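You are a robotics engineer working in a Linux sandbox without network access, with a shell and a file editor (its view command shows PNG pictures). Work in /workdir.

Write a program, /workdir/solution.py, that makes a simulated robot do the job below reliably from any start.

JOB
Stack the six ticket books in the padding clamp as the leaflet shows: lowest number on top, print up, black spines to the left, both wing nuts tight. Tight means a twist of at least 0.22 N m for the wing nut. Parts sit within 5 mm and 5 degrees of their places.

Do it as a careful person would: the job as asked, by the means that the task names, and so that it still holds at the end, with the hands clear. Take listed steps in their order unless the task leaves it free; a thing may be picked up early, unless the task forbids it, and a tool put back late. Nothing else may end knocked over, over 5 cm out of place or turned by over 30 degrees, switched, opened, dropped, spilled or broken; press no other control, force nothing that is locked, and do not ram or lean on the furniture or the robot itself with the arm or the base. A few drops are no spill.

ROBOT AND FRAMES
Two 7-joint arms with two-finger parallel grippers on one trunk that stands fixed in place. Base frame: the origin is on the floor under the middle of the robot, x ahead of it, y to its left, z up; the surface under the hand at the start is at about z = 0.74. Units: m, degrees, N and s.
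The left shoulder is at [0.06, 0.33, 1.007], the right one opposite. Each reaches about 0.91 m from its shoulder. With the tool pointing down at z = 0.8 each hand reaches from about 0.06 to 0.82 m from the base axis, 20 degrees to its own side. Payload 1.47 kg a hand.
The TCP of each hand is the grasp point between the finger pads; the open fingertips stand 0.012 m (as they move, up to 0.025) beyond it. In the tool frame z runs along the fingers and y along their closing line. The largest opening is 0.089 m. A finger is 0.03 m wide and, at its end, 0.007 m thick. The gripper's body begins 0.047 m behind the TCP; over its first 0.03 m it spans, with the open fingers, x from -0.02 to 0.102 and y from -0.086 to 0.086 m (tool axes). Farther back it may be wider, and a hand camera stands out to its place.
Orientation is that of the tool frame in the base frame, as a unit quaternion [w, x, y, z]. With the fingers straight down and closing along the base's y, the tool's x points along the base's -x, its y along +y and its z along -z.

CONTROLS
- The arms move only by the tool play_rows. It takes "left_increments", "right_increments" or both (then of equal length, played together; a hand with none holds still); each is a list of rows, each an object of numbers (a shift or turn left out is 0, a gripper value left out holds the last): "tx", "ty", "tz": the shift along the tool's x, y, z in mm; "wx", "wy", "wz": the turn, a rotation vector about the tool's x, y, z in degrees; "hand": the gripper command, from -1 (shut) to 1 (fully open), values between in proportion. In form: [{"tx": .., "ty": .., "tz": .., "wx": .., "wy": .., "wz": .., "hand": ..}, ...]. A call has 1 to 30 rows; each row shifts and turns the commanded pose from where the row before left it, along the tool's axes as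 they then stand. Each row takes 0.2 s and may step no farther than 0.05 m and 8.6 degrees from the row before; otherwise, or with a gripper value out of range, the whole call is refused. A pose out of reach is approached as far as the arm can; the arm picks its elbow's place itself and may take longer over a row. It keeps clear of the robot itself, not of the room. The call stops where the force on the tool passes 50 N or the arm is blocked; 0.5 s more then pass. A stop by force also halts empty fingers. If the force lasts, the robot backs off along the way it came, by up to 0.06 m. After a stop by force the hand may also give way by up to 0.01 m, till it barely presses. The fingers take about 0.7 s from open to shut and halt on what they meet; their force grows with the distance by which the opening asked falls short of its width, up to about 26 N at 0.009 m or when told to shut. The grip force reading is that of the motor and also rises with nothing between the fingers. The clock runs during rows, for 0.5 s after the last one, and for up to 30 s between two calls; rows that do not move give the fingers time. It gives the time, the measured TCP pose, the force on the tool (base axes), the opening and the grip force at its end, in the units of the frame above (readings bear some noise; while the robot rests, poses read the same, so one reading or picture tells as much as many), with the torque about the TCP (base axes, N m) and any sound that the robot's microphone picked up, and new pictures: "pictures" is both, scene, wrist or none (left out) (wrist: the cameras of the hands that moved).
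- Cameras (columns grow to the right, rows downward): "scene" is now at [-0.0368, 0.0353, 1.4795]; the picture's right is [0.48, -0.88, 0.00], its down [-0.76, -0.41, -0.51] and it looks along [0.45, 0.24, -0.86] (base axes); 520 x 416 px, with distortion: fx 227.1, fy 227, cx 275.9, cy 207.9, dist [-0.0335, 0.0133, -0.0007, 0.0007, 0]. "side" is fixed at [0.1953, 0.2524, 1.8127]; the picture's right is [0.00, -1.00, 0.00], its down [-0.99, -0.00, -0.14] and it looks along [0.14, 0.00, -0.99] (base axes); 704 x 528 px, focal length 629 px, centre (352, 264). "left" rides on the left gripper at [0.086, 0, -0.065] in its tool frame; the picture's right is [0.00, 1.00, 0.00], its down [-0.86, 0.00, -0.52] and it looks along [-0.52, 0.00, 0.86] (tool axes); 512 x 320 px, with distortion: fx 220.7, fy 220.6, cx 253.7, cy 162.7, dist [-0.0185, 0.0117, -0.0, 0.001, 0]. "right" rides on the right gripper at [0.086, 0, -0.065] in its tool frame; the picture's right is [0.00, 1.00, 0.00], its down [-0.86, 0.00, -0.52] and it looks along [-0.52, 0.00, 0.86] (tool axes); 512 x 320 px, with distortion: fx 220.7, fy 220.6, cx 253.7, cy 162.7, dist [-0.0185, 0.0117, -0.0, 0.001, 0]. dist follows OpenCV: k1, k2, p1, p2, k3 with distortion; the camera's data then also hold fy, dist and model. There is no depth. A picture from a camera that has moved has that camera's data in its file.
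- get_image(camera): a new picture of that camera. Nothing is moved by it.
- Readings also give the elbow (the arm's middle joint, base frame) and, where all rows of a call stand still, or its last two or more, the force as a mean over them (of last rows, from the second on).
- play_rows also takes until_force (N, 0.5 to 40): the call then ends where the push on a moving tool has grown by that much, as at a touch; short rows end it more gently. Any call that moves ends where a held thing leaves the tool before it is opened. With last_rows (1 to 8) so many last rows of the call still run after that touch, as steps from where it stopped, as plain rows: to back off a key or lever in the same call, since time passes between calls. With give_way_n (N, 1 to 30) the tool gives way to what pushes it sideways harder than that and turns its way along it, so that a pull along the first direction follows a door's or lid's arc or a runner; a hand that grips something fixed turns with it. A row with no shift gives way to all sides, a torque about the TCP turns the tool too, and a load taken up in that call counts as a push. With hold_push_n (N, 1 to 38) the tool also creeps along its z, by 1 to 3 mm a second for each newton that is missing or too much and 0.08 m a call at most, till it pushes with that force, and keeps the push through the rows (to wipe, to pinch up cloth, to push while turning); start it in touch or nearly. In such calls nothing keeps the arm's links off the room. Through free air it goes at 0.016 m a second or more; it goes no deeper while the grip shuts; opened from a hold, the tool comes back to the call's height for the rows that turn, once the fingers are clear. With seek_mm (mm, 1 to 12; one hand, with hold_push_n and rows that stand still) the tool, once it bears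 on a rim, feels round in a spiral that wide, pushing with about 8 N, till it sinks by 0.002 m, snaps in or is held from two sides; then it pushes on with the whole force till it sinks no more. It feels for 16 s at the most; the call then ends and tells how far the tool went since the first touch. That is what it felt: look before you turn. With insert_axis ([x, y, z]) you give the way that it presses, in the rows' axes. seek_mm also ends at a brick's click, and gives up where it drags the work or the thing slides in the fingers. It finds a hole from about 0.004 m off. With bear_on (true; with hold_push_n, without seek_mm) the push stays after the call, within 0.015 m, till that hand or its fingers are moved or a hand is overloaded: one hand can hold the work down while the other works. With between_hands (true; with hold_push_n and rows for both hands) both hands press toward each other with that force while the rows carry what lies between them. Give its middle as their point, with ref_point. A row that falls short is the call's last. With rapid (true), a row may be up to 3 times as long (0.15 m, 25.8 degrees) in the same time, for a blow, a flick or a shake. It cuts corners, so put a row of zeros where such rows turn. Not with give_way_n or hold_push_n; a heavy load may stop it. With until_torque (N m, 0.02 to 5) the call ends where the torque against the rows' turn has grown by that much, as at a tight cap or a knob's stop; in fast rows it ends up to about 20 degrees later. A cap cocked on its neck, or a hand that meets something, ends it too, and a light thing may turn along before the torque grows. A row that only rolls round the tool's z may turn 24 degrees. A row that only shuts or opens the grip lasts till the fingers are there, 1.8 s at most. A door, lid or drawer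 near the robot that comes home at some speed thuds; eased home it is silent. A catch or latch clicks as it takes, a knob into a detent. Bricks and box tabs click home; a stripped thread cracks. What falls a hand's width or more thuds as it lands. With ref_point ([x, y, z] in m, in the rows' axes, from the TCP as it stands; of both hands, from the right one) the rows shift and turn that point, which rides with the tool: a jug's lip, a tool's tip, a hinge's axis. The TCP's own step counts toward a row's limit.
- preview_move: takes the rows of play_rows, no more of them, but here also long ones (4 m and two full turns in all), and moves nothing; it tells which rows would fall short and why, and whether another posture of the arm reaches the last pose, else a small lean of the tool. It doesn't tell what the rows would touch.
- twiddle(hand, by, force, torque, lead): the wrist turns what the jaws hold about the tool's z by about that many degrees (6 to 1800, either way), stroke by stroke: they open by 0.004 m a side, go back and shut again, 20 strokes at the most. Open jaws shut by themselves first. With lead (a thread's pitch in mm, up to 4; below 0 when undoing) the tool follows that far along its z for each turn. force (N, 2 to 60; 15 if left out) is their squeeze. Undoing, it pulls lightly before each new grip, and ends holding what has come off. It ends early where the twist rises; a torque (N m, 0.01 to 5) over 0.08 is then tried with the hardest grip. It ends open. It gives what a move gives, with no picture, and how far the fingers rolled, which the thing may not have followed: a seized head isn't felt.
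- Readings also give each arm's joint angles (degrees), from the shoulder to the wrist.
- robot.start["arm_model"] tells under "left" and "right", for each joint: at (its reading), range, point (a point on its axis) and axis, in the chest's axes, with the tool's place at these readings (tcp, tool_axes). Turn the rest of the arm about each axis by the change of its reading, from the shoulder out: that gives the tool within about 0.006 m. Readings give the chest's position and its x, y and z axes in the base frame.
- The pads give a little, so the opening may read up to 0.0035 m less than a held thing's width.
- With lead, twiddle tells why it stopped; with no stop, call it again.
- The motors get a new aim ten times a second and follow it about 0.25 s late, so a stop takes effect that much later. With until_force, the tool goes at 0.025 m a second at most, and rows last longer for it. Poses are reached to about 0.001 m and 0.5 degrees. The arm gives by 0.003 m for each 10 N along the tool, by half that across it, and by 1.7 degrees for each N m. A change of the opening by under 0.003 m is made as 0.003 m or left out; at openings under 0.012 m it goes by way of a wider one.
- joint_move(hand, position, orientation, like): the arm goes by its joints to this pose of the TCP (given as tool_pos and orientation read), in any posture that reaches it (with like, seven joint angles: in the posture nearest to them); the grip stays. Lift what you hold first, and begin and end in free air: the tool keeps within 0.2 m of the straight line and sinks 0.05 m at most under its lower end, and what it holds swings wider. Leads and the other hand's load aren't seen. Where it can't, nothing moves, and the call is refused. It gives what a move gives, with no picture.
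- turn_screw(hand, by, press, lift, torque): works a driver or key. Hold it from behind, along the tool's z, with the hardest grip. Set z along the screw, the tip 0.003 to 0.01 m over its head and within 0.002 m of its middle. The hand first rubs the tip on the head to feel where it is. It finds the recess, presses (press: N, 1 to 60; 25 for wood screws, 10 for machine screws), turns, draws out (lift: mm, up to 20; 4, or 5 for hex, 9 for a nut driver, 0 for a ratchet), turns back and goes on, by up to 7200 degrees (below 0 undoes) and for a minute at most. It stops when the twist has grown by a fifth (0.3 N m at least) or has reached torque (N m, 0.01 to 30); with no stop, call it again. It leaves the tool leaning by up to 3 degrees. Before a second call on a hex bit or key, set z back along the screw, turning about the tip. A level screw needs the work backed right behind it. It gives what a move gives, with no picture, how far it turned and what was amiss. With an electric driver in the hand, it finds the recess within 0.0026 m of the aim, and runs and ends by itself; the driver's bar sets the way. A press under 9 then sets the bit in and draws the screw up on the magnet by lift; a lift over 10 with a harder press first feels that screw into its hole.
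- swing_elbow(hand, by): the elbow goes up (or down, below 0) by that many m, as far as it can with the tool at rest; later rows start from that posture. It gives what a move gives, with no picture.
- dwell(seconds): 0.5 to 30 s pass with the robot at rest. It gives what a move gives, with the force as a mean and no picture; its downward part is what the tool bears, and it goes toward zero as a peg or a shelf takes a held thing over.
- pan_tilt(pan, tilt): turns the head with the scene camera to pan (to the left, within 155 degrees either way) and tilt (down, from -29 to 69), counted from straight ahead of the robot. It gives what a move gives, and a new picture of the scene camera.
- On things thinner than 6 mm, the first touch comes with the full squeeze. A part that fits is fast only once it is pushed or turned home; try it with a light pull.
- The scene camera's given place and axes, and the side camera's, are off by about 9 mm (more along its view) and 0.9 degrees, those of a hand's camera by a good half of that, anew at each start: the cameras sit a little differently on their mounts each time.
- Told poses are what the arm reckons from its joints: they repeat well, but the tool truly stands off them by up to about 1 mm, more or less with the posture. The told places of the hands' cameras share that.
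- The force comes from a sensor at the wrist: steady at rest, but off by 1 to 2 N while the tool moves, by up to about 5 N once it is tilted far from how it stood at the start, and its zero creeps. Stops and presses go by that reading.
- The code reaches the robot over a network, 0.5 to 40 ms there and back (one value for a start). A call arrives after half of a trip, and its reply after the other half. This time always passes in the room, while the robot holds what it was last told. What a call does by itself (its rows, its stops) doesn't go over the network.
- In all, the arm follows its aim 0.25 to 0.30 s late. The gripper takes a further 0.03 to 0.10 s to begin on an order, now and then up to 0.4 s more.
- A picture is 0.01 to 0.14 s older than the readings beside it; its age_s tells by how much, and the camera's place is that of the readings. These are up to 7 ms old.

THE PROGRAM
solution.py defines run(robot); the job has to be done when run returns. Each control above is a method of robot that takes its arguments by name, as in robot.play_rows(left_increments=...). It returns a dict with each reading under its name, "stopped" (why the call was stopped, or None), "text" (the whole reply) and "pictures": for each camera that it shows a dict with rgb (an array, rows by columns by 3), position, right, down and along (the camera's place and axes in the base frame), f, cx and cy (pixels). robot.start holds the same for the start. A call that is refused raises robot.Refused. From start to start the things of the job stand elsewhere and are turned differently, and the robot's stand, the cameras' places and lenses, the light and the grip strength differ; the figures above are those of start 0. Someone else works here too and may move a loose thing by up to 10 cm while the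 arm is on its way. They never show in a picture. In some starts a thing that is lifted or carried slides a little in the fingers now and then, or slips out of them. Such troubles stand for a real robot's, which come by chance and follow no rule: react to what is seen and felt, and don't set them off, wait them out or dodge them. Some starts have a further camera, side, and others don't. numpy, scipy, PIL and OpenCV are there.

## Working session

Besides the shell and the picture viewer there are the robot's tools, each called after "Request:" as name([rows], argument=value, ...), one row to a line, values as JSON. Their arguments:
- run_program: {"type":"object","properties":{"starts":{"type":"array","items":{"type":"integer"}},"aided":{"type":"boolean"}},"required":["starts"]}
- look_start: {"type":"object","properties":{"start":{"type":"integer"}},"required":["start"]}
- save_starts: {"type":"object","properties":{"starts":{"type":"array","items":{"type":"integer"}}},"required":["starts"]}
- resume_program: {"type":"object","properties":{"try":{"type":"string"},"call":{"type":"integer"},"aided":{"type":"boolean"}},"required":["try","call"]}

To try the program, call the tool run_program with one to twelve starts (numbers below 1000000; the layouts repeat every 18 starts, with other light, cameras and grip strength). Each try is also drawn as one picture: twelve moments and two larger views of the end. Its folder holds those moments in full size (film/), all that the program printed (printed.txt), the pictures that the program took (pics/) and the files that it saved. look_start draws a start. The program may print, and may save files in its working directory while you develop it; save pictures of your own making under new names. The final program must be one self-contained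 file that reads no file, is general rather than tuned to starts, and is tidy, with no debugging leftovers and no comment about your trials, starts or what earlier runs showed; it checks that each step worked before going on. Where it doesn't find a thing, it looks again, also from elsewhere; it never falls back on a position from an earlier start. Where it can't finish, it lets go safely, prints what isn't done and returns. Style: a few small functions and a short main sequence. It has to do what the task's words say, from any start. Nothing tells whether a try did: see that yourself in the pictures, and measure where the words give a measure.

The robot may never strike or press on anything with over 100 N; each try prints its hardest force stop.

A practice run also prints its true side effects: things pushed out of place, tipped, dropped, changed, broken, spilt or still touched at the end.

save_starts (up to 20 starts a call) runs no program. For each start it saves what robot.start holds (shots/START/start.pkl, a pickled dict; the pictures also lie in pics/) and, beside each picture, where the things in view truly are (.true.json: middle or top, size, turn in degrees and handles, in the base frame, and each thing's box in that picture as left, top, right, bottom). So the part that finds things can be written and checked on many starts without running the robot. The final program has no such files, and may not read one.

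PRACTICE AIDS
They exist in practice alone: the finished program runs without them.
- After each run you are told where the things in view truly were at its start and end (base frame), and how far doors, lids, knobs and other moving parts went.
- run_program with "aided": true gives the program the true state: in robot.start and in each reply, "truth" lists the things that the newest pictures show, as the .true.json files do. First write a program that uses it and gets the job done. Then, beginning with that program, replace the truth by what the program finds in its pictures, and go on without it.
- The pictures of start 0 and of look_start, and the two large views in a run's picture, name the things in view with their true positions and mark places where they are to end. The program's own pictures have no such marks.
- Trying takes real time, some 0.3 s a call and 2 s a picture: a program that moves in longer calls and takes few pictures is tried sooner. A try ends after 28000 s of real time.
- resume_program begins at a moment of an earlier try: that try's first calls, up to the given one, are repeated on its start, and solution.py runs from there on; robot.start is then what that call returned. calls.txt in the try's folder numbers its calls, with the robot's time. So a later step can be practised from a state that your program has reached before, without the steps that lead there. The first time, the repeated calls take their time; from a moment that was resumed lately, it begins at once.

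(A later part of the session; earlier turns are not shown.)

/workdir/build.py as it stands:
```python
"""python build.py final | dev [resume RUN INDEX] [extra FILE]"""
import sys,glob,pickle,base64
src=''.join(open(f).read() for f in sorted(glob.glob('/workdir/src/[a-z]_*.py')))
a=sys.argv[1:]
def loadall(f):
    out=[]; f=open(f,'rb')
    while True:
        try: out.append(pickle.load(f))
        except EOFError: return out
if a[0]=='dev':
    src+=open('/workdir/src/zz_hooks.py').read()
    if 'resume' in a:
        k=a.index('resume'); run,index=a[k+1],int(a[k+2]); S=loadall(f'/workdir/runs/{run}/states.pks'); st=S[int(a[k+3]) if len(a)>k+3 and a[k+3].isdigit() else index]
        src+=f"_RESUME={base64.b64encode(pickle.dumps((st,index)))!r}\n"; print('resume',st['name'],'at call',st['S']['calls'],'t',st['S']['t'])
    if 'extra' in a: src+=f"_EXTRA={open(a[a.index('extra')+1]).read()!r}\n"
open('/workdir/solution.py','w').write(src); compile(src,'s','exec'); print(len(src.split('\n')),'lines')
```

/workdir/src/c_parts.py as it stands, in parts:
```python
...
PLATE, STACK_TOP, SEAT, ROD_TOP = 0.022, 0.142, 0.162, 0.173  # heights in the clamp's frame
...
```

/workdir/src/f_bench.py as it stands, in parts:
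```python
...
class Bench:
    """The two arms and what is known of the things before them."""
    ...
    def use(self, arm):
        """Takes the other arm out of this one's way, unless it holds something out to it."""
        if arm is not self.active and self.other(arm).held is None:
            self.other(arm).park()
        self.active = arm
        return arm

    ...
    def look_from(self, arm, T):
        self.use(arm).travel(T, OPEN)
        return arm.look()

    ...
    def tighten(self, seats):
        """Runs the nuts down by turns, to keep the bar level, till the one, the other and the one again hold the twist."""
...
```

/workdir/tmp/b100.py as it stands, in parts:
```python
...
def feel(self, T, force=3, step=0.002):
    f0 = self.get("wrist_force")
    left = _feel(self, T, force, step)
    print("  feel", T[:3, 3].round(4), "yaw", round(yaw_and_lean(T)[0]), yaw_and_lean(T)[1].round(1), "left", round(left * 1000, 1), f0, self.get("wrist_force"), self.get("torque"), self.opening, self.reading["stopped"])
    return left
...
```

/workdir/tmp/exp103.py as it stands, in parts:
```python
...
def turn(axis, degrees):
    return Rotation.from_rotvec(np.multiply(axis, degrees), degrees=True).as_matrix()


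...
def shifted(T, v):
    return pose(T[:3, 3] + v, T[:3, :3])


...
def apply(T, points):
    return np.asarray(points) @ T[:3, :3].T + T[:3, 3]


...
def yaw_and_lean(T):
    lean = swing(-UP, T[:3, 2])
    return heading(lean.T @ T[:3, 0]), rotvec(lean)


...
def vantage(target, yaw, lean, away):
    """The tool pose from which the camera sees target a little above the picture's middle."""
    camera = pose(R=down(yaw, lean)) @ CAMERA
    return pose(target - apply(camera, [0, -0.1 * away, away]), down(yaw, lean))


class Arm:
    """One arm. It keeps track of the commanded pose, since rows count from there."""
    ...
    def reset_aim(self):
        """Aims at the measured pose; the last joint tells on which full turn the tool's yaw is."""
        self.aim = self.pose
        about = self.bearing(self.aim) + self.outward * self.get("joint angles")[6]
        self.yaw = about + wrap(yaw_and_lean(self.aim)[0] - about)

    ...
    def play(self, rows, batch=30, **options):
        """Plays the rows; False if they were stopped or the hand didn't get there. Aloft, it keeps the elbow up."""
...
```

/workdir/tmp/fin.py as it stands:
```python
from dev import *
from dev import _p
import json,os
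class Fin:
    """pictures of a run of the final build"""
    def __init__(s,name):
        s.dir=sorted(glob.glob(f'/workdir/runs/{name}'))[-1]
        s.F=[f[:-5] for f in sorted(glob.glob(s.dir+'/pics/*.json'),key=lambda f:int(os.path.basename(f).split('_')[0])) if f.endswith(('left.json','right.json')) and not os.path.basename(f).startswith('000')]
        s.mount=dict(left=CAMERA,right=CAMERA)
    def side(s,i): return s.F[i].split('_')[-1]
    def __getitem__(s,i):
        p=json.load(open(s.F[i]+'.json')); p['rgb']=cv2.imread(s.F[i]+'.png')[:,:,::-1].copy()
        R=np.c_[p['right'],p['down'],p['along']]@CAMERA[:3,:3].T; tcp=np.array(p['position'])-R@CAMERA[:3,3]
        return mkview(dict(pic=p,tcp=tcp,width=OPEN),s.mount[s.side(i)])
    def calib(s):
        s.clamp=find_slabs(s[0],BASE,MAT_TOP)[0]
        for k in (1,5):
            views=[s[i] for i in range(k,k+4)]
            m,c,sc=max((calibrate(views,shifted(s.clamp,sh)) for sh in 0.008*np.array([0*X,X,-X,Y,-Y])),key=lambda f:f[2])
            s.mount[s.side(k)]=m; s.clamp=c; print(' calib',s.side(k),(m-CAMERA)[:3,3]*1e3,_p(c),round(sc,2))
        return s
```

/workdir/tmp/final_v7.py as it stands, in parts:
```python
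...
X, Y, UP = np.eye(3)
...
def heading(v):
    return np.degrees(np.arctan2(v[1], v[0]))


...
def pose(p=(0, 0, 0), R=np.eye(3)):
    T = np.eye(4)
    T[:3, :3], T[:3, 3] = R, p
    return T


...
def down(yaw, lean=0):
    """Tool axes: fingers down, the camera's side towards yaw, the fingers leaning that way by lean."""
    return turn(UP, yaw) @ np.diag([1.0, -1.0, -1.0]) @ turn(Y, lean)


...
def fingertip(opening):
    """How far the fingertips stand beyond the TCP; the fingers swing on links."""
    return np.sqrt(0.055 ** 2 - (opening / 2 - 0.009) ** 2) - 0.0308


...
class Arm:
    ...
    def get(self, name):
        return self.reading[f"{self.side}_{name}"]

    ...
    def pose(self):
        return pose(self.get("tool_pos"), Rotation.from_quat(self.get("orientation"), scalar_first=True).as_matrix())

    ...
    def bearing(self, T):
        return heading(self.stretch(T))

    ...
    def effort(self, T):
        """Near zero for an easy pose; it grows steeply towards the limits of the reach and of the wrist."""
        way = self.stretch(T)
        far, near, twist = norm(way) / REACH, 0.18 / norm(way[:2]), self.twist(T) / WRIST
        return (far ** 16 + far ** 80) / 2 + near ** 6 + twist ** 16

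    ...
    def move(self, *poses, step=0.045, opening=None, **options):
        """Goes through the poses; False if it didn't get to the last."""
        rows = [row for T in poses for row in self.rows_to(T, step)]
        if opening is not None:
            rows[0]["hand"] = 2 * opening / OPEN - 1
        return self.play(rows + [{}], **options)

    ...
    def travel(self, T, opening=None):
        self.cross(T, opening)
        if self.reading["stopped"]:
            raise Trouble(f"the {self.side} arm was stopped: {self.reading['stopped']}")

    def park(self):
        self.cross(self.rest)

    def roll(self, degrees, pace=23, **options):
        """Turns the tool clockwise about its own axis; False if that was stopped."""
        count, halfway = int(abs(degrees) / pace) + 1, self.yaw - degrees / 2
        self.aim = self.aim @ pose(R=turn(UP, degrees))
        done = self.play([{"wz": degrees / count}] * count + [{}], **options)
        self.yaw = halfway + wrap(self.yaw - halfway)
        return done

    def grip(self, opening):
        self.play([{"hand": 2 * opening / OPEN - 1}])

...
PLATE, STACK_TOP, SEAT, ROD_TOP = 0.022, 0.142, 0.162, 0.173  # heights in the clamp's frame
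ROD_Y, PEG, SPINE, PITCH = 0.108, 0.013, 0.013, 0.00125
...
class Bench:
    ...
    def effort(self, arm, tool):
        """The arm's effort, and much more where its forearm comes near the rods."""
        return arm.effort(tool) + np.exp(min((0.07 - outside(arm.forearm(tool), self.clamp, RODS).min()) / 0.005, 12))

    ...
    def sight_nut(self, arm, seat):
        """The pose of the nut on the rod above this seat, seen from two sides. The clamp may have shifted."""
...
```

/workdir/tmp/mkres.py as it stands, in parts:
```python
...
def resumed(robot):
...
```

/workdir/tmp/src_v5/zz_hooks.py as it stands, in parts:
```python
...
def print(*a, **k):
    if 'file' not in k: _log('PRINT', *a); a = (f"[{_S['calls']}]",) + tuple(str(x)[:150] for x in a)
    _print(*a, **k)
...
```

View /workdir/runs/047_start115/film.png

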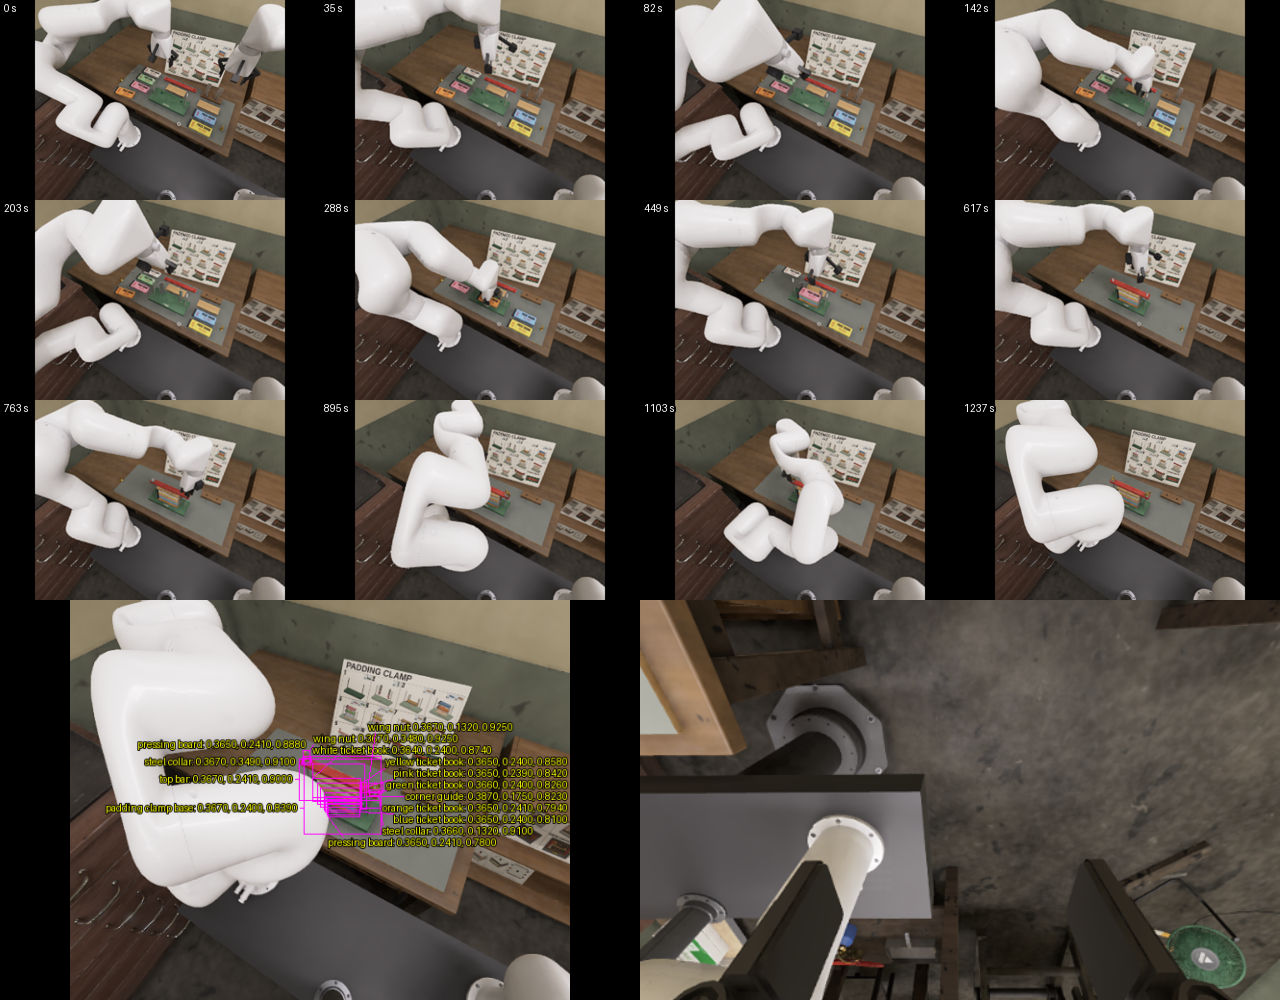

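```bash
cd /workdir
cat > tmp/btq.py <<'EOF'
def probe(bench, arm, seat, back):
    nut = bench.sight_nut(arm, seat)
    centre = nut[:3, 3] + (0.0135 + fingertip(0.012)) * UP
    end = arm.bearing(pose(centre, down(0))) - 100
    start = end + 30 + (heading(nut[:3, 0]) - end - 30) % 180
    print("nut", nut[:3, 3].round(4), "heading", round(heading(nut[:3, 0]), 1))
    arm.travel(pose(centre + 0.015 * UP, down(start)), 0.05)
    arm.move(pose(centre, down(start)))
    zero = arm.get("torque")[2]
    arm.grip(0.012)
    log, sign = [], -1 if back else 1
    for k in range(1, 26):
        arm.roll(2 * sign)
        log.append((2 * k * sign, round(arm.get("torque")[2] - zero, 2)))
        if abs(log[-1][1]) > 0.45:
            break
    print("  back" if back else "  on", log)
    arm.grip(0.05)


def run(robot):
    bench = resumed(robot)
    bench.barred = True
    seats = [pose([0, y, SEAT]) for y in (ROD_Y, -ROD_Y)]
    arm = min(bench.arms, key=lambda arm: max(arm.effort(bench.clamp @ seat @ pose(R=down(0))) for seat in seats))
    for back in (False, True):
        for seat in seats:
            probe(bench, arm, seat, back)
    bench.active.park()
EOF
python tmp/mkres.py 047_start115 tmp/btq.py; tail -n 2 runs/047_start115/calls.txt runs/047_start116/calls.txt
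```

```text
1265 lines
 calib left [-3.29 -2.55  9.29] (366.3 239.1 752.0 y-0.1 t0.0) 0.79
 calib right [-5.29  1.44  3.21] (366.6 239.4 752.0 y0.1 t0.0) 0.75
(411.2 241.7 740.0 y-0.0 t0.0) 0.7550625316773203
==> runs/047_start115/calls.txt <==
681 1234.8 s play_rows
682 1237.0 s play_rows

==> runs/047_start116/calls.txt <==
806 1540.3 s play_rows
807 1541.3 s play_rows
```

Request:
resume_program(try="047_start115", call=682)

```text
start 115: the program ran to its end; ended at 1414 s after 136 calls; force stops 0; side effects: none; picture: runs/048_start115/film.png
truly, at the start (base frame, m): corner guide middle [0.523, 0.047, 0.819], turned -90.0 degrees; corner guide middle [0.523, -0.023, 0.819], turned -90.0 degrees; orange ticket book middle [0.282, 0.541, 0.76], turned -83.0 degrees; blue ticket book middle [0.372, 0.0, 0.76], turned -90.0 degrees; green ticket book middle [0.451, 0.48, 0.76], turned -90.0 degrees; pink ticket book middle [0.372, 0.48, 0.76], turned -90.0 degrees; yellow ticket book middle [0.294, 0.0, 0.76], turned -90.0 degrees; white ticket book middle [0.53, 0.48, 0.76], turned -90.0 degrees; pressing board middle [0.451, 0.0, 0.758], turned -90.0 degrees; pressing board middle [0.47, 0.24, 0.758], turned -90.0 degrees; top bar middle [0.531, 0.24, 0.758], turned -90.0 degrees; steel collar middle [0.472, 0.617, 0.756], turned 22.0 degrees; steel collar middle [0.258, 0.114, 0.756], turned -13.0 degrees; wing nut middle [0.364, 0.64, 0.756], turned 116.0 degrees; wing nut middle [0.352, -0.118, 0.763], turned 0.0 degrees; padding clamp base middle [0.367, 0.24, 0.839], turned -90.0 degrees
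truly, at the end (base frame, m): corner guide middle [0.387, 0.175, 0.823], turned -90.0 degrees; corner guide middle [0.387, 0.305, 0.823], turned -2.0 degrees; orange ticket book middle [0.364, 0.24, 0.794], turned -89.0 degrees; blue ticket book middle [0.365, 0.24, 0.81], turned -91.0 degrees; green ticket book middle [0.366, 0.24, 0.826], turned -90.0 degrees; pink ticket book middle [0.365, 0.239, 0.842], turned -90.0 degrees; yellow ticket book middle [0.365, 0.24, 0.858], turned -90.0 degrees; white ticket book middle [0.364, 0.24, 0.874], turned -90.0 degrees; pressing board middle [0.365, 0.241, 0.78], turned 91.0 degrees; pressing board middle [0.365, 0.241, 0.888], turned -90.0 degrees; top bar middle [0.367, 0.241, 0.9], turned -90.0 degrees; steel collar middle [0.366, 0.348, 0.91], turned 65.0 degrees; steel collar middle [0.366, 0.132, 0.91], turned 85.0 degrees; wing nut middle [0.367, 0.348, 0.925], turned -106.0 degrees; wing nut middle [0.366, 0.132, 0.925], turned -21.0 degrees; padding clamp base middle [0.367, 0.24, 0.839], turned -90.0 degrees
nut [0.3668 0.3473 0.9162] heading 37.0
  on [(2, -0.01), (4, -0.01), (6, -0.01), (8, -0.01), (10, 0.0), (12, 0.0), (14, 0.0), (16, 0.04), (18, -0.01), (20, -0.01), (22, -0.01), (24, -0.01), (26, -0.02), (28, 0.62)]
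nut [0.3666 0.1311 0.9161] heading 139.0
  on [(2, 0.0), (4, 0.0), (6, 0.0), (8, 0.0), (10, 0.0), (12, 0.0), (14, 0.0), (16, 0.0), (18, 0.04), (20, 0.09), (22, 0.01), (24, 0.04), (26, 0.09), (28, -0.01), (30, 0.0), (32, 0.01), (34, 0.03), (36, 0.47)]
nut [0.3671 0.3474 0.9157] heading 28.1
  back [(-2, -0.02), (-4, 0.0), (-6, 0.0), (-8, -0.01), (-10, -0.01), (-12, -0.02), (-14, -0.02), (-16, -0.07), (-18, -0.01), (-20, 0.0), (-22, -0.01), (-24, -0.02), (-26, 0.0), (-28, 0.0), (-30, -0.01), (-32, -0.02), (-34, -0.03), (-36, -0.11), (-38, -0.11), (-40, -0.02), (-42, -0.02), (-44, -0.01), (-46, -0.01), (-48, -0.01), (-50, -0.02)]
nut [0.3658 0.131  0.914 ] heading 121.6
  back [(-2, -0.01), (-4, -0.02), (-6, 0.0), (-8, -0.01), (-10, 0.0), (-12, -0.01), (-14, -0.03), (-16, -0.06), (-18, 0.0), (-20, -0.01), (-22, -0.01), (-24, 0.0), (-26, -0.01), (-28, -0.01), (-30, -0.02), (-32, -0.03), (-34, -0.05), (-36, -0.1), (-38, -0.11), (-40, -0.1), (-42, -0.08), (-44, -0.01), (-46, -0.01), (-48, -0.01), (-50, -0.01)]
```

```bash
cd /workdir && python tmp/mkres.py 047_start116 tmp/btq.py
```

```text
1265 lines
 calib left [0.17 2.38 4.92] (367.9 240.1 752.0 y0.2 t0.0) 0.81
 calib right [-6.9  -5.33  0.23] (366.5 239.8 752.0 y0.2 t0.0) 0.74
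(412.5 239.7 740.0 y0.3 t0.0) 0.8354374516813489
```

Request:
resume_program(try="047_start116", call=807)

```text
start 116: the program ran to its end; ended at 1711 s after 124 calls; force stops 0; side effects: none; picture: runs/049_start116/film.png
truly, at the start (base frame, m): corner guide middle [0.522, 0.048, 0.819], turned -90.0 degrees; corner guide middle [0.523, -0.022, 0.819], turned -90.0 degrees; orange ticket book middle [0.294, 0.48, 0.76], turned -90.0 degrees; blue ticket book middle [0.372, 0.0, 0.76], turned -90.0 degrees; green ticket book middle [0.451, 0.48, 0.76], turned -90.0 degrees; pink ticket book middle [0.372, 0.48, 0.76], turned -90.0 degrees; yellow ticket book middle [0.294, 0.0, 0.76], turned -90.0 degrees; white ticket book middle [0.53, 0.48, 0.76], turned -90.0 degrees; pressing board middle [0.451, 0.0, 0.758], turned -90.0 degrees; pressing board middle [0.47, 0.24, 0.758], turned -90.0 degrees; top bar middle [0.531, 0.24, 0.758], turned -90.0 degrees; steel collar middle [0.267, 0.601, 0.756], turned -173.0 degrees; steel collar middle [0.522, -0.134, 0.756], turned -93.0 degrees; wing nut middle [0.352, 0.598, 0.763], turned 0.0 degrees; wing nut middle [0.463, -0.129, 0.763], turned 167.0 degrees; padding clamp base middle [0.367, 0.24, 0.839], turned -90.0 degrees
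truly, at the end (base frame, m): corner guide middle [0.388, 0.175, 0.823], turned -90.0 degrees; corner guide middle [0.387, 0.305, 0.823], turned 1.0 degrees; orange ticket book middle [0.365, 0.239, 0.793], turned -88.0 degrees; blue ticket book middle [0.365, 0.24, 0.809], turned -89.0 degrees; green ticket book middle [0.366, 0.24, 0.825], turned -90.0 degrees; pink ticket book middle [0.366, 0.239, 0.84], turned -90.0 degrees; yellow ticket book middle [0.365, 0.24, 0.856], turned -90.0 degrees; white ticket book middle [0.365, 0.239, 0.872], turned -90.0 degrees; pressing board middle [0.365, 0.241, 0.78], turned 91.0 degrees; pressing board middle [0.365, 0.239, 0.886], turned -90.0 degrees; top bar middle [0.366, 0.24, 0.898], turned -90.0 degrees; steel collar middle [0.366, 0.348, 0.908], turned 106.0 degrees; steel collar middle [0.366, 0.132, 0.908], turned -28.0 degrees; wing nut middle [0.367, 0.132, 0.923], turned -32.0 degrees; wing nut middle [0.366, 0.348, 0.923], turned 125.0 degrees; padding clamp base middle [0.367, 0.24, 0.839], turned -90.0 degrees
nut [0.3665 0.3488 0.9124] heading 91.4
  on [(2, 0.0), (4, 0.0), (6, 0.0), (8, 0.0), (10, 0.0), (12, 0.0), (14, 0.0), (16, 0.03), (18, -0.01), (20, 0.65)]
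nut [0.3677 0.1323 0.9127] heading 115.1
  on [(2, 0.0), (4, 0.0), (6, 0.01), (8, 0.01), (10, 0.0), (12, 0.0), (14, 0.01), (16, 0.04), (18, -0.01), (20, 0.68)]
nut [0.3665 0.3489 0.9124] heading 91.6
  back [(-2, -0.01), (-4, -0.01), (-6, -0.01), (-8, -0.01), (-10, -0.01), (-12, -0.01), (-14, -0.03), (-16, -0.07), (-18, -0.08), (-20, -0.08), (-22, -0.1), (-24, -0.09), (-26, 0.0), (-28, 0.0), (-30, 0.0), (-32, -0.01), (-34, -0.01), (-36, -0.05), (-38, -0.1), (-40, -0.09), (-42, -0.1), (-44, -0.1), (-46, -0.09), (-48, -0.09), (-50, -0.1)]
nut [0.3673 0.1324 0.9128] heading 115.2
  back [(-2, 0.0), (-4, 0.0), (-6, 0.01), (-8, 0.0), (-10, 0.0), (-12, 0.0), (-14, 0.0), (-16, -0.05), (-18, -0.08), (-20, -0.09), (-22, -0.09), (-24, -0.08), (-26, -0.08), (-28, -0.09), (-30, -0.09), (-32, -0.08), (-34, -0.09), (-36, -0.08), (-38, -0.09), (-40, -0.09), (-42, -0.08), (-44, -0.09), (-46, -0.08), (-48, -0.09), (-50, -0.08)]
```

```bash
cd /workdir
cat > tmp/btq.py <<'EOF'
def truth(robot, arm):
    r = robot.get_image(camera=arm.side)
    for t in r.get("truth", []):
        s = str(t)
        if any(k in s for k in ("nut", "collar", "top bar")):
            print("   ", s[:260])


def probe(bench, arm, seat, rounds):
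    nut = bench.sight_nut(arm, seat)
    centre = nut[:3, 3] + (0.0135 + fingertip(0.012)) * UP
    end = arm.bearing(pose(centre, down(0))) - 100
    start = end + 100 + (heading(nut[:3, 0]) - end - 100) % 180
    print("nut", nut[:3, 3].round(4), "heading", round(heading(nut[:3, 0]), 1))
    arm.travel(pose(centre + 0.015 * UP, down(start)), 0.05)
    arm.move(pose(centre, down(start)))
    zero, f0 = arm.get("torque")[2], np.array(arm.get("wrist_force"))
    arm.grip(0.012)
    arm.roll(14)
    total = 14
    for _ in range(rounds):
        log = []
        while total < 150:
            arm.roll(1.5)
            total += 1.5
            log.append(round(arm.get("torque")[2] - zero, 2))
            if log[-1] > 0.36:
                break
        f = (arm.get("wrist_force") - f0).round(1)
        hold = []
        for _ in range(2):
            arm.reading = bench.robot.dwell(seconds=3)
            hold.append(round(arm.get("torque")[2] - zero, 2))
        print("  wall at", total, "yaw", round(yaw_and_lean(arm.pose)[0], 1), log, "force", f, "held", hold)
        arm.roll(-4.5)
        total -= 4.5
        arm.reading = bench.robot.dwell(seconds=3)
    arm.grip(0.05)


def run(robot):
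    bench = resumed(robot)
    bench.barred = True
    seats = [pose([0, y, SEAT]) for y in (ROD_Y, -ROD_Y)]
    arm = min(bench.arms, key=lambda arm: max(arm.effort(bench.clamp @ seat @ pose(R=down(0))) for seat in seats))
    for k in range(2):
        for seat in seats:
            probe(bench, arm, seat, 4)
    bench.look_from(arm, vantage(apply(bench.clamp, 0.07 * UP), 0, 0, 0.29))
    truth(robot, arm)
    bench.active.park()
EOF
python tmp/mkres.py 047_start115 tmp/btq.py
```

```text
1265 lines
 calib left [-3.29 -2.55  9.29] (366.3 239.1 752.0 y-0.1 t0.0) 0.79
 calib right [-5.29  1.44  3.21] (366.6 239.4 752.0 y0.1 t0.0) 0.75
(411.2 241.7 740.0 y-0.0 t0.0) 0.7550625316773203
```

Request:
resume_program(try="047_start115", call=682, aided=true)

```text
start 115: the program ran to its end; ended at 1603 s after 201 calls; force stops 0; side effects: none; picture: runs/050_start115/film.png
truly, at the start (base frame, m): corner guide middle [0.523, 0.047, 0.819], turned -90.0 degrees; corner guide middle [0.523, -0.023, 0.819], turned -90.0 degrees; orange ticket book middle [0.282, 0.541, 0.76], turned -83.0 degrees; blue ticket book middle [0.372, 0.0, 0.76], turned -90.0 degrees; green ticket book middle [0.451, 0.48, 0.76], turned -90.0 degrees; pink ticket book middle [0.372, 0.48, 0.76], turned -90.0 degrees; yellow ticket book middle [0.294, 0.0, 0.76], turned -90.0 degrees; white ticket book middle [0.53, 0.48, 0.76], turned -90.0 degrees; pressing board middle [0.451, 0.0, 0.758], turned -90.0 degrees; pressing board middle [0.47, 0.24, 0.758], turned -90.0 degrees; top bar middle [0.531, 0.24, 0.758], turned -90.0 degrees; steel collar middle [0.472, 0.617, 0.756], turned 22.0 degrees; steel collar middle [0.258, 0.114, 0.756], turned -13.0 degrees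; wing nut middle [0.364, 0.64, 0.756], turned 116.0 degrees; wing nut middle [0.352, -0.118, 0.763], turned 0.0 degrees; padding clamp base middle [0.367, 0.24, 0.839], turned -90.0 degrees
truly, at the end (base frame, m): corner guide middle [0.387, 0.175, 0.823], turned -90.0 degrees; corner guide middle [0.387, 0.305, 0.823], turned -3.0 degrees; orange ticket book middle [0.364, 0.241, 0.794], turned -89.0 degrees; blue ticket book middle [0.364, 0.24, 0.81], turned -91.0 degrees; green ticket book middle [0.366, 0.24, 0.826], turned -90.0 degrees; pink ticket book middle [0.364, 0.24, 0.842], turned -90.0 degrees; yellow ticket book middle [0.365, 0.24, 0.858], turned -91.0 degrees; white ticket book middle [0.364, 0.24, 0.874], turned -91.0 degrees; pressing board middle [0.365, 0.241, 0.78], turned 91.0 degrees; pressing board middle [0.365, 0.241, 0.888], turned -90.0 degrees; top bar middle [0.367, 0.241, 0.9], turned -91.0 degrees; steel collar middle [0.367, 0.349, 0.91], turned 64.0 degrees; steel collar middle [0.365, 0.132, 0.91], turned 85.0 degrees; wing nut middle [0.367, 0.348, 0.925], turned -158.0 degrees; wing nut middle [0.366, 0.132, 0.925], turned -67.0 degrees; padding clamp base middle [0.367, 0.24, 0.839], turned -90.0 degrees
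nut [0.3667 0.3475 0.9159] heading 36.9
  wall at 18.5 yaw 18.5 [0.02, 0.08, 0.52] force [-0.2 -1.1  0.2] held [0.01, 0.01]
  wall at 27.5 yaw 11.0 [0.01, 0.01, 0.0, 0.0, -0.02, 0.0, 0.01, 0.11, 0.59] force [ 0.7 -0.7  0. ] held [0.53, 0.83]
  wall at 27.5 yaw 9.9 [0.02, 0.08, 0.52] force [ 0.5 -0.6  0.1] held [0.54, 0.01]
  wall at 29.0 yaw 8.3 [0.01, 0.03, 0.08, 0.58] force [-0.5 -1.   1.2] held [0.51, -0.01]
nut [0.366  0.1313 0.9156] heading 137.4
  wall at 33.5 yaw 104.5 [0.01, 0.05, -0.01, 0.03, -0.02, -0.01, -0.01, -0.02, -0.01, 0.01, 0.02, -0.01, 0.5] force [ 0.  -0.6  0.1] held [0.49, -0.01]
  wall at 32.0 yaw 106.2 [0.33, 0.41] force [0.  0.  0.4] held [0.37, 0.35]
  wall at 36.5 yaw 101.0 [0.24, 0.31, 0.36, 0.04, -0.01, 0.6] force [-0.6 -0.4  0.5] held [0.51, 0.23]
  wall at 38.0 yaw 100.1 [0.01, 0.05, -0.02, 0.51] force [-0.5 -0.2  0.4] held [0.49, 0.49]
nut [0.3673 0.3475 0.9166] heading 25.1
  wall at 20.0 yaw 6.0 [0.04, 0.1, 0.19, 0.58] force [ 1.2 -0.3  0. ] held [0.5, 0.48]
  wall at 18.5 yaw 7.6 [0.06, 0.51] force [ 0.3 -0.5  0.2] held [0.46, 0.83]
  wall at 20.0 yaw 5.4 [0.01, 0.06, 0.12, 0.51] force [ 0.6 -0.7  0.2] held [0.46, 0.0]
  wall at 21.5 yaw 4.2 [0.02, 0.07, 0.0, 0.55] force [ 1.5 -0.4 -0.3] held [0.53, 0.53]
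nut [0.3657 0.1308 0.9141] heading 117.9
  wall at 20.0 yaw 98.8 [0.04, 0.07, 0.0, 0.54] force [2.4 0.7 0.4] held [0.55, 0.47]
  wall at 20.0 yaw 99.1 [0.03, 0.07, 0.68] force [-0.1 -0.6  0.3] held [0.11, 0.48]
  wall at 21.5 yaw 97.9 [0.0, 0.02, -0.01, 0.53] force [ 0.4 -0.5 -0.3] held [0.53, 0.83]
  wall at 23.0 yaw 95.7 [0.01, 0.06, -0.01, 0.5] force [ 0.7 -0.9  0. ] held [0.49, 0.48]
    {'name': 'top bar', 'centre': [0.367, 0.241, 0.9], 'size': [0.248, 0.028, 0.012], 'yaw': -91.0, 'tilt': 0, 'foot_top_z': [0.894, 0.906]}
    {'name': 'steel collar', 'centre': [0.367, 0.349, 0.91], 'size': [0.024, 0.024, 0.008], 'yaw': 64.0, 'tilt': 0, 'foot_top_z': [0.906, 0.914]}
    {'name': 'steel collar', 'centre': [0.365, 0.132, 0.91], 'size': [0.024, 0.024, 0.008], 'yaw': 85.0, 'tilt': 0, 'foot_top_z': [0.906, 0.914]}
    {'name': 'wing nut', 'centre': [0.367, 0.348, 0.925], 'size': [0.04, 0.018, 0.021], 'yaw': -158.0, 'tilt': 0, 'foot_top_z': [0.914, 0.936]}
    {'name': 'wing nut', 'centre': [0.366, 0.132, 0.925], 'size': [0.04, 0.018, 0.021], 'yaw': -67.0, 'tilt': 0, 'foot_top_z': [0.914, 0.936]}
```

```bash
cd /workdir
cat > tmp/bpress.py <<'EOF'
def truth(robot, arm, keys=("nut", "collar", "top bar", "white")):
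    r = robot.get_image(camera=arm.side)
    print("   ", [(t["name"], t["centre"], t["yaw"], t["tilt"]) for t in r.get("truth", []) if any(k in t["name"] for k in keys)])


def press(bench, arm, y=0.0):
    top = apply(bench.clamp, [0, y, STACK_TOP + 0.012])
    tool = pose(top + fingertip(0) * UP, down(0))
    arm.travel(shifted(tool, 0.02 * UP), 0.0)
    arm.move(shifted(tool, 0.015 * UP))
    f0 = np.array(arm.get("wrist_force"))
    arm.feel(shifted(tool, -0.005 * UP), 2)
    for n in (3, 10, 20, 30, 38, 20, 3):
        arm.play([{}] * 12, hold_push_n=n, bear_on=True)
        print("  push", n, "z", arm.get("tool_pos"), (arm.get("wrist_force") - f0).round(1))
        if n in (3, 38):
            truth(bench.robot, arm)
    arm.reset_aim()
    arm.move(shifted(tool, 0.03 * UP))


def probe(bench, arm, seat, rounds):
    nut = bench.sight_nut(arm, seat)
    centre = nut[:3, 3] + (0.0135 + fingertip(0.012)) * UP
    end = arm.bearing(pose(centre, down(0))) - 100
    start = end + 100 + (heading(nut[:3, 0]) - end - 100) % 180
    print("nut", nut[:3, 3].round(4), "heading", round(heading(nut[:3, 0]), 1))
    arm.travel(pose(centre + 0.015 * UP, down(start)), 0.05)
    arm.move(pose(centre, down(start)))
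    zero = arm.get("torque")[2]
    arm.grip(0.012)
    done = arm.roll(95, 7, until_torque=0.12)
    print("  rolled", round(start - arm.yaw), done, round(arm.get("torque")[2] - zero, 2))
    arm.grip(0.05)


def run(robot):
    bench = resumed(robot)
    bench.barred = True
    seats = [pose([0, y, SEAT]) for y in (ROD_Y, -ROD_Y)]
    arm = min(bench.arms, key=lambda arm: max(arm.effort(bench.clamp @ seat @ pose(R=down(0))) for seat in seats))
    bench.use(arm)
    press(bench, arm)
    for seat in seats:
        probe(bench, arm, seat, 4)
    bench.active.park()
EOF
python tmp/mkres.py 047_start115 tmp/bpress.py
```

```text
1265 lines
 calib left [-3.29 -2.55  9.29] (366.3 239.1 752.0 y-0.1 t0.0) 0.79
 calib right [-5.29  1.44  3.21] (366.6 239.4 752.0 y0.1 t0.0) 0.75
(411.2 241.7 740.0 y-0.0 t0.0) 0.7550625316773203
```

Request:
resume_program(try="047_start115", call=682, aided=true)

```text
start 115: the program ran to its end; ended at 1317 s after 46 calls; force stops 0; side effects: none; picture: runs/051_start115/film.png
truly, at the start (base frame, m): corner guide middle [0.523, 0.047, 0.819], turned -90.0 degrees; corner guide middle [0.523, -0.023, 0.819], turned -90.0 degrees; orange ticket book middle [0.282, 0.541, 0.76], turned -83.0 degrees; blue ticket book middle [0.372, 0.0, 0.76], turned -90.0 degrees; green ticket book middle [0.451, 0.48, 0.76], turned -90.0 degrees; pink ticket book middle [0.372, 0.48, 0.76], turned -90.0 degrees; yellow ticket book middle [0.294, 0.0, 0.76], turned -90.0 degrees; white ticket book middle [0.53, 0.48, 0.76], turned -90.0 degrees; pressing board middle [0.451, 0.0, 0.758], turned -90.0 degrees; pressing board middle [0.47, 0.24, 0.758], turned -90.0 degrees; top bar middle [0.531, 0.24, 0.758], turned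 -90.0 degrees; steel collar middle [0.472, 0.617, 0.756], turned 22.0 degrees; steel collar middle [0.258, 0.114, 0.756], turned -13.0 degrees; wing nut middle [0.364, 0.64, 0.756], turned 116.0 degrees; wing nut middle [0.352, -0.118, 0.763], turned 0.0 degrees; padding clamp base middle [0.367, 0.24, 0.839], turned -90.0 degrees
truly, at the end (base frame, m): corner guide middle [0.387, 0.175, 0.823], turned -90.0 degrees; orange ticket book middle [0.365, 0.241, 0.794], turned -89.0 degrees; blue ticket book middle [0.365, 0.24, 0.81], turned -91.0 degrees; green ticket book middle [0.366, 0.24, 0.826], turned -90.0 degrees; pink ticket book middle [0.365, 0.239, 0.842], turned -90.0 degrees; yellow ticket book middle [0.365, 0.24, 0.858], turned -90.0 degrees; white ticket book middle [0.365, 0.24, 0.874], turned -90.0 degrees; pressing board middle [0.365, 0.241, 0.78], turned 91.0 degrees; pressing board middle [0.365, 0.241, 0.888], turned -90.0 degrees; top bar middle [0.367, 0.241, 0.9], turned -90.0 degrees; steel collar middle [0.367, 0.348, 0.91], turned 65.0 degrees; steel collar middle [0.366, 0.132, 0.91], turned 85.0 degrees; wing nut middle [0.367, 0.348, 0.925], turned -147.0 degrees; wing nut middle [0.367, 0.132, 0.925], turned -48.0 degrees; padding clamp base middle [0.367, 0.24, 0.839], turned -90.0 degrees; padding board middle [0.412, 0.24, 0.755], turned -90.0 degrees
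  push 3 z [0.3665, 0.2396, 0.9306] [-0.5  0.4  0.4]
    [('white ticket book', [0.364, 0.24, 0.874], -90.0, 0), ('top bar', [0.367, 0.241, 0.9], -90.0, 0), ('steel collar', [0.367, 0.349, 0.91], 65.0, 0), ('steel collar', [0.366, 0.132, 0.91], 85.0, 0), ('wing nut', [0.367, 0.348, 0.925], -143.0, 0), ('wing nut', [0.367, 0.132, 0.925], -43.0, 0)]
  push 10 z [0.3666, 0.2395, 0.9305] [-3.8  0.8  9.1]
  push 20 z [0.3666, 0.2395, 0.9305] [-8.   1.4 19.9]
  push 30 z [0.3667, 0.2395, 0.9304] [-11.1   1.6  28.9]
  push 38 z [0.3668, 0.2394, 0.9304] [-13.7   2.   35.6]
    [('white ticket book', [0.365, 0.24, 0.874], -90.0, 0), ('top bar', [0.367, 0.241, 0.9], -90.0, 0), ('steel collar', [0.367, 0.349, 0.91], 65.0, 0), ('steel collar', [0.366, 0.132, 0.91], 85.0, 0), ('wing nut', [0.367, 0.348, 0.925], -143.0, 0), ('wing nut', [0.367, 0.132, 0.925], -43.0, 0)]
  push 20 z [0.3669, 0.2394, 0.9305] [-7.1  1.3 18. ]
  push 3 z [0.3669, 0.2394, 0.9306] [-1.2  0.5  2.6]
    [('white ticket book', [0.365, 0.24, 0.874], -90.0, 0), ('top bar', [0.367, 0.241, 0.9], -90.0, 0), ('steel collar', [0.367, 0.348, 0.91], 65.0, 0), ('steel collar', [0.366, 0.132, 0.91], 85.0, 0), ('wing nut', [0.367, 0.348, 0.925], -143.0, 0), ('wing nut', [0.367, 0.132, 0.925], -43.0, 0)]
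nut [0.3672 0.3474 0.9162] heading 36.9
  rolled 18 False 0.26
nut [0.3666 0.1308 0.9157] heading 137.3
  rolled 19 False 0.17
```

```bash
cd /workdir && awk '$2>1020 && $2<1175 {printf "%s/%s:%s ", $1, $2, ($4=="play_rows"?"P":($4=="get_image"?"IMG":$4))}' runs/047_start116/calls.txt; echo; awk '$2>860 && $2<915 {printf "%s/%s:%s ", $1, $2, ($4=="play_rows"?"P":($4=="get_image"?"IMG":$4))}' runs/047_start115/calls.txt; echo; cat src/zz_hooks.py | head -80; ls runs | tr '\n' ' ' | cut -c1-1500
```

```text
569/1021.0:P 570/1021.1:IMG 571/1022.2:P 572/1025.9:P 573/1026.9:P 574/1028.5:P 575/1028.5:IMG 576/1030.8:P 577/1030.8:IMG 578/1033.0:P 579/1033.0:IMG 580/1035.7:P 581/1037.3:P 582/1037.4:IMG 583/1044.8:P 584/1046.0:P 585/1047.0:P 586/1048.3:P 587/1054.9:P 588/1056.5:P 589/1057.7:P 590/1060.3:P 591/1061.3:P 592/1062.5:P 593/1069.5:P 594/1070.7:P 595/1073.3:P 596/1074.3:P 597/1075.5:P 598/1082.1:P 599/1083.3:P 600/1085.9:P 601/1086.9:P 602/1088.2:P 603/1096.3:P 604/1097.6:P 605/1100.2:P 606/1101.2:P 607/1102.6:P 608/1110.4:P 609/1111.6:P 610/1114.2:P 611/1115.2:P 612/1116.4:P 613/1123.0:P 614/1124.2:P 615/1126.8:P 616/1126.8:IMG 617/1128.6:P 618/1128.7:IMG 619/1131.3:P 620/1133.0:P 621/1133.0:IMG 622/1140.0:P 623/1141.2:P 624/1142.2:P 625/1143.4:P 626/1150.0:P 627/1152.6:P 628/1153.8:P 629/1156.4:P 630/1157.4:P 631/1158.6:P 632/1165.2:P 633/1166.4:P 634/1169.0:P 635/1170.0:P 636/1171.2:P 
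495/860.7:P 496/860.7:IMG 497/864.5:P 498/866.0:P 499/866.0:IMG 500/867.1:P 501/871.0:P 502/872.2:P 503/874.8:P 504/876.5:P 505/876.5:IMG 506/877.6:P 507/879.6:P 508/882.8:P 509/883.8:P 510/885.4:P 511/885.4:IMG 512/888.1:P 513/888.9:P 514/888.9:IMG 515/891.1:P 516/891.1:IMG 517/893.7:P 518/895.3:P 519/895.3:IMG 520/902.1:P 521/903.0:P 522/904.2:P 523/908.7:P 524/909.9:P 525/912.5:P 526/913.4:P 527/914.6:P 


# ================================================================ DEV HOOKS
import pickle, base64, os, time, traceback
np.set_printoptions(precision=1, suppress=True, linewidth=200)
_S = dict(calls=0, t=0.0, views=0, tag='')
def _log(*a):
    with open('log.txt', 'a') as f: print(f"{_S['calls']:4d} {_S['t']:6.1f}", *a, file=f)
def _p(T):
    return f"({T[0,3]*1e3:.1f} {T[1,3]*1e3:.1f} {T[2,3]*1e3:.1f} y{heading(T[:3,0]):.1f} t{angle(T[:3,2],UP):.1f})"
def _truth(things):
    news = []
    for t in things:
        row = np.r_[np.multiply(t['centre'], 1e3), t['yaw'], t['tilt']].round().astype(int); known = _S.setdefault('truth', {}).setdefault(t['name'], [])
        if not any((row == k).all() for k in known): news.append(t['name'].split()[0] + '(' + ' '.join(map(str, row)) + ')'); known.append(row)
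    if news: _log('   TRUTH', ' '.join(news))
class _Proxy:
    def __init__(self, robot): self._r, self.start, self.Refused = robot, robot.start, robot.Refused
    def __getattr__(self, name):
        f = getattr(self._r, name)
        def g(**k):
            before = _S.get('last'); r = f(**k); _S['last'] = {q: w for q, w in r.items() if q.endswith(('elbow', 'tool_pos'))}
            if name == 'swing_elbow': h = k['hand']; _log('     swing', h, before[h + '_elbow'], '->', r[h + '_elbow'], 'tool moved', np.subtract(r[h + '_tool_pos'], before[h + '_tool_pos']) * 1e3, r['stopped'], 'J', np.round(r[h + '_joint angles']).astype(int), 'dt %.1f' % (r['time'] - _S['t']))
            if name == 'get_image' and r.get('truth'): _truth(r['truth'])
            _S['calls'] += 1; _S['t'] = r.get('time', _S['t'])
            side = 'left' if 'left_increments' in k else 'right'
            if name == 'play_rows' and (r['stopped'] or r.get('sound')):
                _log('     STOP', side, str(r['stopped'])[:110], r.get('sound') or '', r[side + '_tool_pos'], 'F', r[side + '_wrist_force'], 'w', r[side + '_width'], *(('elbow', r[side + '_elbow']) if 'blocked' in str(r['stopped']) else ()))
            if name == 'play_rows' and 'seek_mm' in k: _log('     seek', r[side + '_tool_pos'], [l[:200] for l in r['text'].split('\n') if not l.startswith(('left_', 'right_', 'chest', 'time', 'head'))])
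            return r
        return g
def _wrap(owner, name, after=None, before=None):
    f = owner[name] if isinstance(owner, dict) else getattr(owner, name)
    def g(*a, **k):
        if before: before(*a, **k)
        r = f(*a, **k)
        if after: after(r, *a, **k)
        return r
    owner.__setitem__(name, g) if isinstance(owner, dict) else setattr(owner, name, g)
_look = Arm.look
def _look2(arm):
    pic = arm.robot.get_image(camera=arm.side)["pictures"][arm.side]; _S['views'] += 1
    import sys
    tag = '/'.join(sys._getframe(k).f_code.co_name for k in range(2, 5) if sys._getframe(k).f_code.co_name not in ('g', 'look_from'))
    d = dict(pic=dict(pic, rgb=cv2.imencode('.png', pic['rgb'])[1]), tcp=arm.get('tool_pos'), width=arm.opening, mount=arm.mount, side=arm.side, n=_S['views'], tag=tag, call=_S['calls'])
    with open('views.pks', 'ab') as f: pickle.dump(d, f)
    v = View(pic, arm); v.n = _S['views']
    _log(f"   view {v.n} {tag} {arm.side} yaw {yaw_and_lean(arm.pose)[0]:.0f} lean {norm(yaw_and_lean(arm.pose)[1]):.0f}", arm.pose[:3, 3] * 1e3, 'J', np.round(arm.get('joint angles')).astype(int))
    return v
Arm.look = _look2
def _fitlog(r, views, edges, *a, **k):
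    import sys
    who = sys._getframe(2).f_code.co_name
    if who in ('take', 'check', 'sight_clamp', 'sight_nut', 'spot_guides', 'fit_level'): _log(f"      fit {who.replace('sight_nut', 'tighten')} {_p(r[0])} {r[1]:.2f}")
G = globals()
_wrap(G, 'fit', _fitlog); _wrap(G, 'best_fit', _fitlog)
_wrap(G, 'calibrate', lambda r, *a: _log('      calib', (r[0] - CAMERA)[:3, 3] * 1e3, _p(r[1]), f'{r[2]:.2f}'))
_wrap(G, 'find_in_hand', lambda r, v, kind, e: _log('      in hand', (r[0] - e)[:3, 3] * 1e3, rotvec(r[0][:3, :3] @ e[:3, :3].T), f'{r[1]:.2f}'))
_wrap(G, 'find_attitude', lambda r, v, kind, *a: _log('      attitude', kind.name, _p(r[0]), f'{r[1]:.2f}'))
_wrap(G, 'find_lying', lambda r, *a: _log('      lying', _p(r[0]), f'roll {heading(r[0][2,:3]):.0f} {r[1]:.2f}'))
_wrap(G, 'find_standing', lambda r, *a: _log('      standing', _p(r[0]), f'{r[1]:.2f}'))
_wrap(G, 'read_number', lambda r, v, T: _log('      read', r, _p(T)))
_wrap(Arm, 'feel', lambda r, arm, *a: _log(f'      feel left {r*1e3:.1f}', arm.pose[:3, 3] * 1e3, 'F', arm.get('wrist_force')))
_wrap(Arm, 'grip', lambda r, arm, o: o == 0 and _log('      grip', arm.opening, 'F', arm.get('wrist_force')))
_wrap(Arm, 'can_reach', lambda r, arm, T: r or _log('      cannot reach', arm.side, _p(T)))
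_wrap(Bench, 'choose', lambda p, *a: _log(f"  plan {p.item.kind.name} {p.arm.side} cost {p.cost:.2f} at {_p(p.item.T)} tool {_p(p.item.T @ inv(p.held))} w{p.pinch.width} ->", 'ASIDE' if p.goal is None else _p(p.goal)))
_wrap(Bench, 'find', lambda r, b, *a: _log('  items', ' '.join(i.kind.name.split()[0] + _p(i.T) for i in b.items)))
_wrap(Bench, 'wind', lambda r, b, arm, nut, n: _log('  wind', n, r, 'yaw', round(arm.yaw)))
_wrap(Arm, 'roll', lambda r, arm, d, *a, **k: (abs(d) < 3 or k) and _log(f'      roll {2 if abs(d) < 3 else d:.0f}', r, arm.get('torque'), arm.get('wrist_force'), arm.opening))
_wrap(Arm, 'unwind', lambda r, arm: _log('  UNWOUND', arm.side, arm.pose[:3, 3], arm.get('joint angles'), arm.get('elbow'), arm.yaw, arm.reading['stopped']))
def _state(b, *a):
    name = a[0].name + ' ' + (len(a) > 2 and a[2] or '') if hasattr(a[0], 'name') else 'tighten'
    _log('STEP', name)
    st = dict(bench={k: v for k, v in b.__dict__.items() if k not in ('robot', 'arms', 'active', 'items')}, active=b.arms.index(b.active), S=dict(_S), name=name,
              arms=[{k: (v if k != 'reading' else {q: w for q, w in v.items() if q not in ('pictures', 'truth')}) for k, v in a.__dict__.items() if k != 'robot'} for a in b.arms])
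    with open('states.pks', 'ab') as f: pickle.dump(st, f)
_wrap(Bench, 'install', before=_state); _wrap(Bench, 'tighten', before=_state)
_print = print
def print(*a, **k):
    if 'file' not in k: _log('PRINT', *a); a = (f"[{_S['calls']}]",) + tuple(str(x)[:150] for x in a)
002_start7 003_start7 004_start7 005_start5 006_start5 007_start0 007_start1 007_start10 007_start11 007_start2 007_start3 007_start4 007_start5 007_start6 007_start7 007_start8 007_start9 008_start12 008_start13 008_start14 008_start15 008_start16 008_start17 009_start5 010_start5 011_start5 012_start5 013_start5 014_start5 015_start5 016_start5 017_start5 018_start5 019_start5 020_start21 020_start22 020_start25 020_start28 020_start29 020_start35 021_start17 021_start5 021_start7 022_start17 023_start0 023_start1 023_start10 023_start11 023_start17 023_start2 023_start3 023_start4 023_start5 023_start6 023_start8 023_start9 024_start13 024_start5 024_start6 025_start10 025_start12 025_start13 025_start14 025_start15 025_start16 025_start17 025_start21 025_start4 025_start5 025_start6 025_start7 026_start13 026_start17 026_start3 027_start17 027_start3 028_start18 028_start19 028_start20 028_start23 028_start26 028_start27 028_start30 028_start31 029_start18 029_start19 029_start20 029_start23 029_start26 029_start27 029_start30 029_start31 030_start18 030_start19 030_start20 030_start26 030_start27 030_start28 030_start29 030_start30 031_start18 031_start19 031_start20 031_start26 031_start27 031_start28 031_start29 031_start30 032_start36 032_start37 032_start38 032_start39 032_start44 032_start45 032_start46 032_start47 032_start48 032_start49 032_start52 032_start53 033_start54 033_start55 033_start56 033_start57 033_start58 033_start59 033_start60 033_start61 033_start
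```

```bash
cd /workdir && python - <<'EOF'
s=open('tmp/bpress.py').read()
i=s.index('def probe(')
s=s[:i]+'''
_roll = Arm.roll
def roll(self, degrees, pace=23, **options):
    y0, t0 = self.yaw, self.reading["time"]
    done = _roll(self, degrees, pace, **options)
    if degrees > 0:
        print(f"   roll {degrees:.0f}: {y0 - self.yaw:.0f} {done} dt {self.reading['time'] - t0:.1f} tq {self.get('torque')[2]} F {self.get('wrist_force')}")
    return done
Arm.roll = roll
_sn = Bench.sight_nut
def sight_nut(self, arm, seat):
    nut = _sn(self, arm, seat)
    print("nut", nut[:3, 3].round(4), round(heading(nut[:3, 0])))
    r = self.robot.get_image(camera=arm.side)
    print("   ", [(t["name"][:9], round(t["centre"][2] * 1000), t["yaw"]) for t in r.get("truth", []) if any(k in t["name"] for k in ("nut", "collar", "top bar", "white", "green"))])
    return nut
Bench.sight_nut = sight_nut


def run(robot):
    bench = resumed(robot)
    bench.barred = True
    seats = [pose([0, y, SEAT]) for y in (ROD_Y, -ROD_Y)]
    arm = min(bench.arms, key=lambda arm: max(arm.effort(bench.clamp @ seat @ pose(R=down(0))) for seat in seats))
    bench.use(arm)
    press(bench, arm)
    bench.tighten(seats)
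    press(bench, arm)
    bench.active.park()
'''
open('tmp/bpress2.py','w').write(s)
EOF
python tmp/mkres.py 047_start116 tmp/bpress2.py
```

```text
1265 lines
 calib left [0.17 2.38 4.92] (367.9 240.1 752.0 y0.2 t0.0) 0.81
 calib right [-6.9  -5.33  0.23] (366.5 239.8 752.0 y0.2 t0.0) 0.74
(412.5 239.7 740.0 y0.3 t0.0) 0.8354374516813489
```

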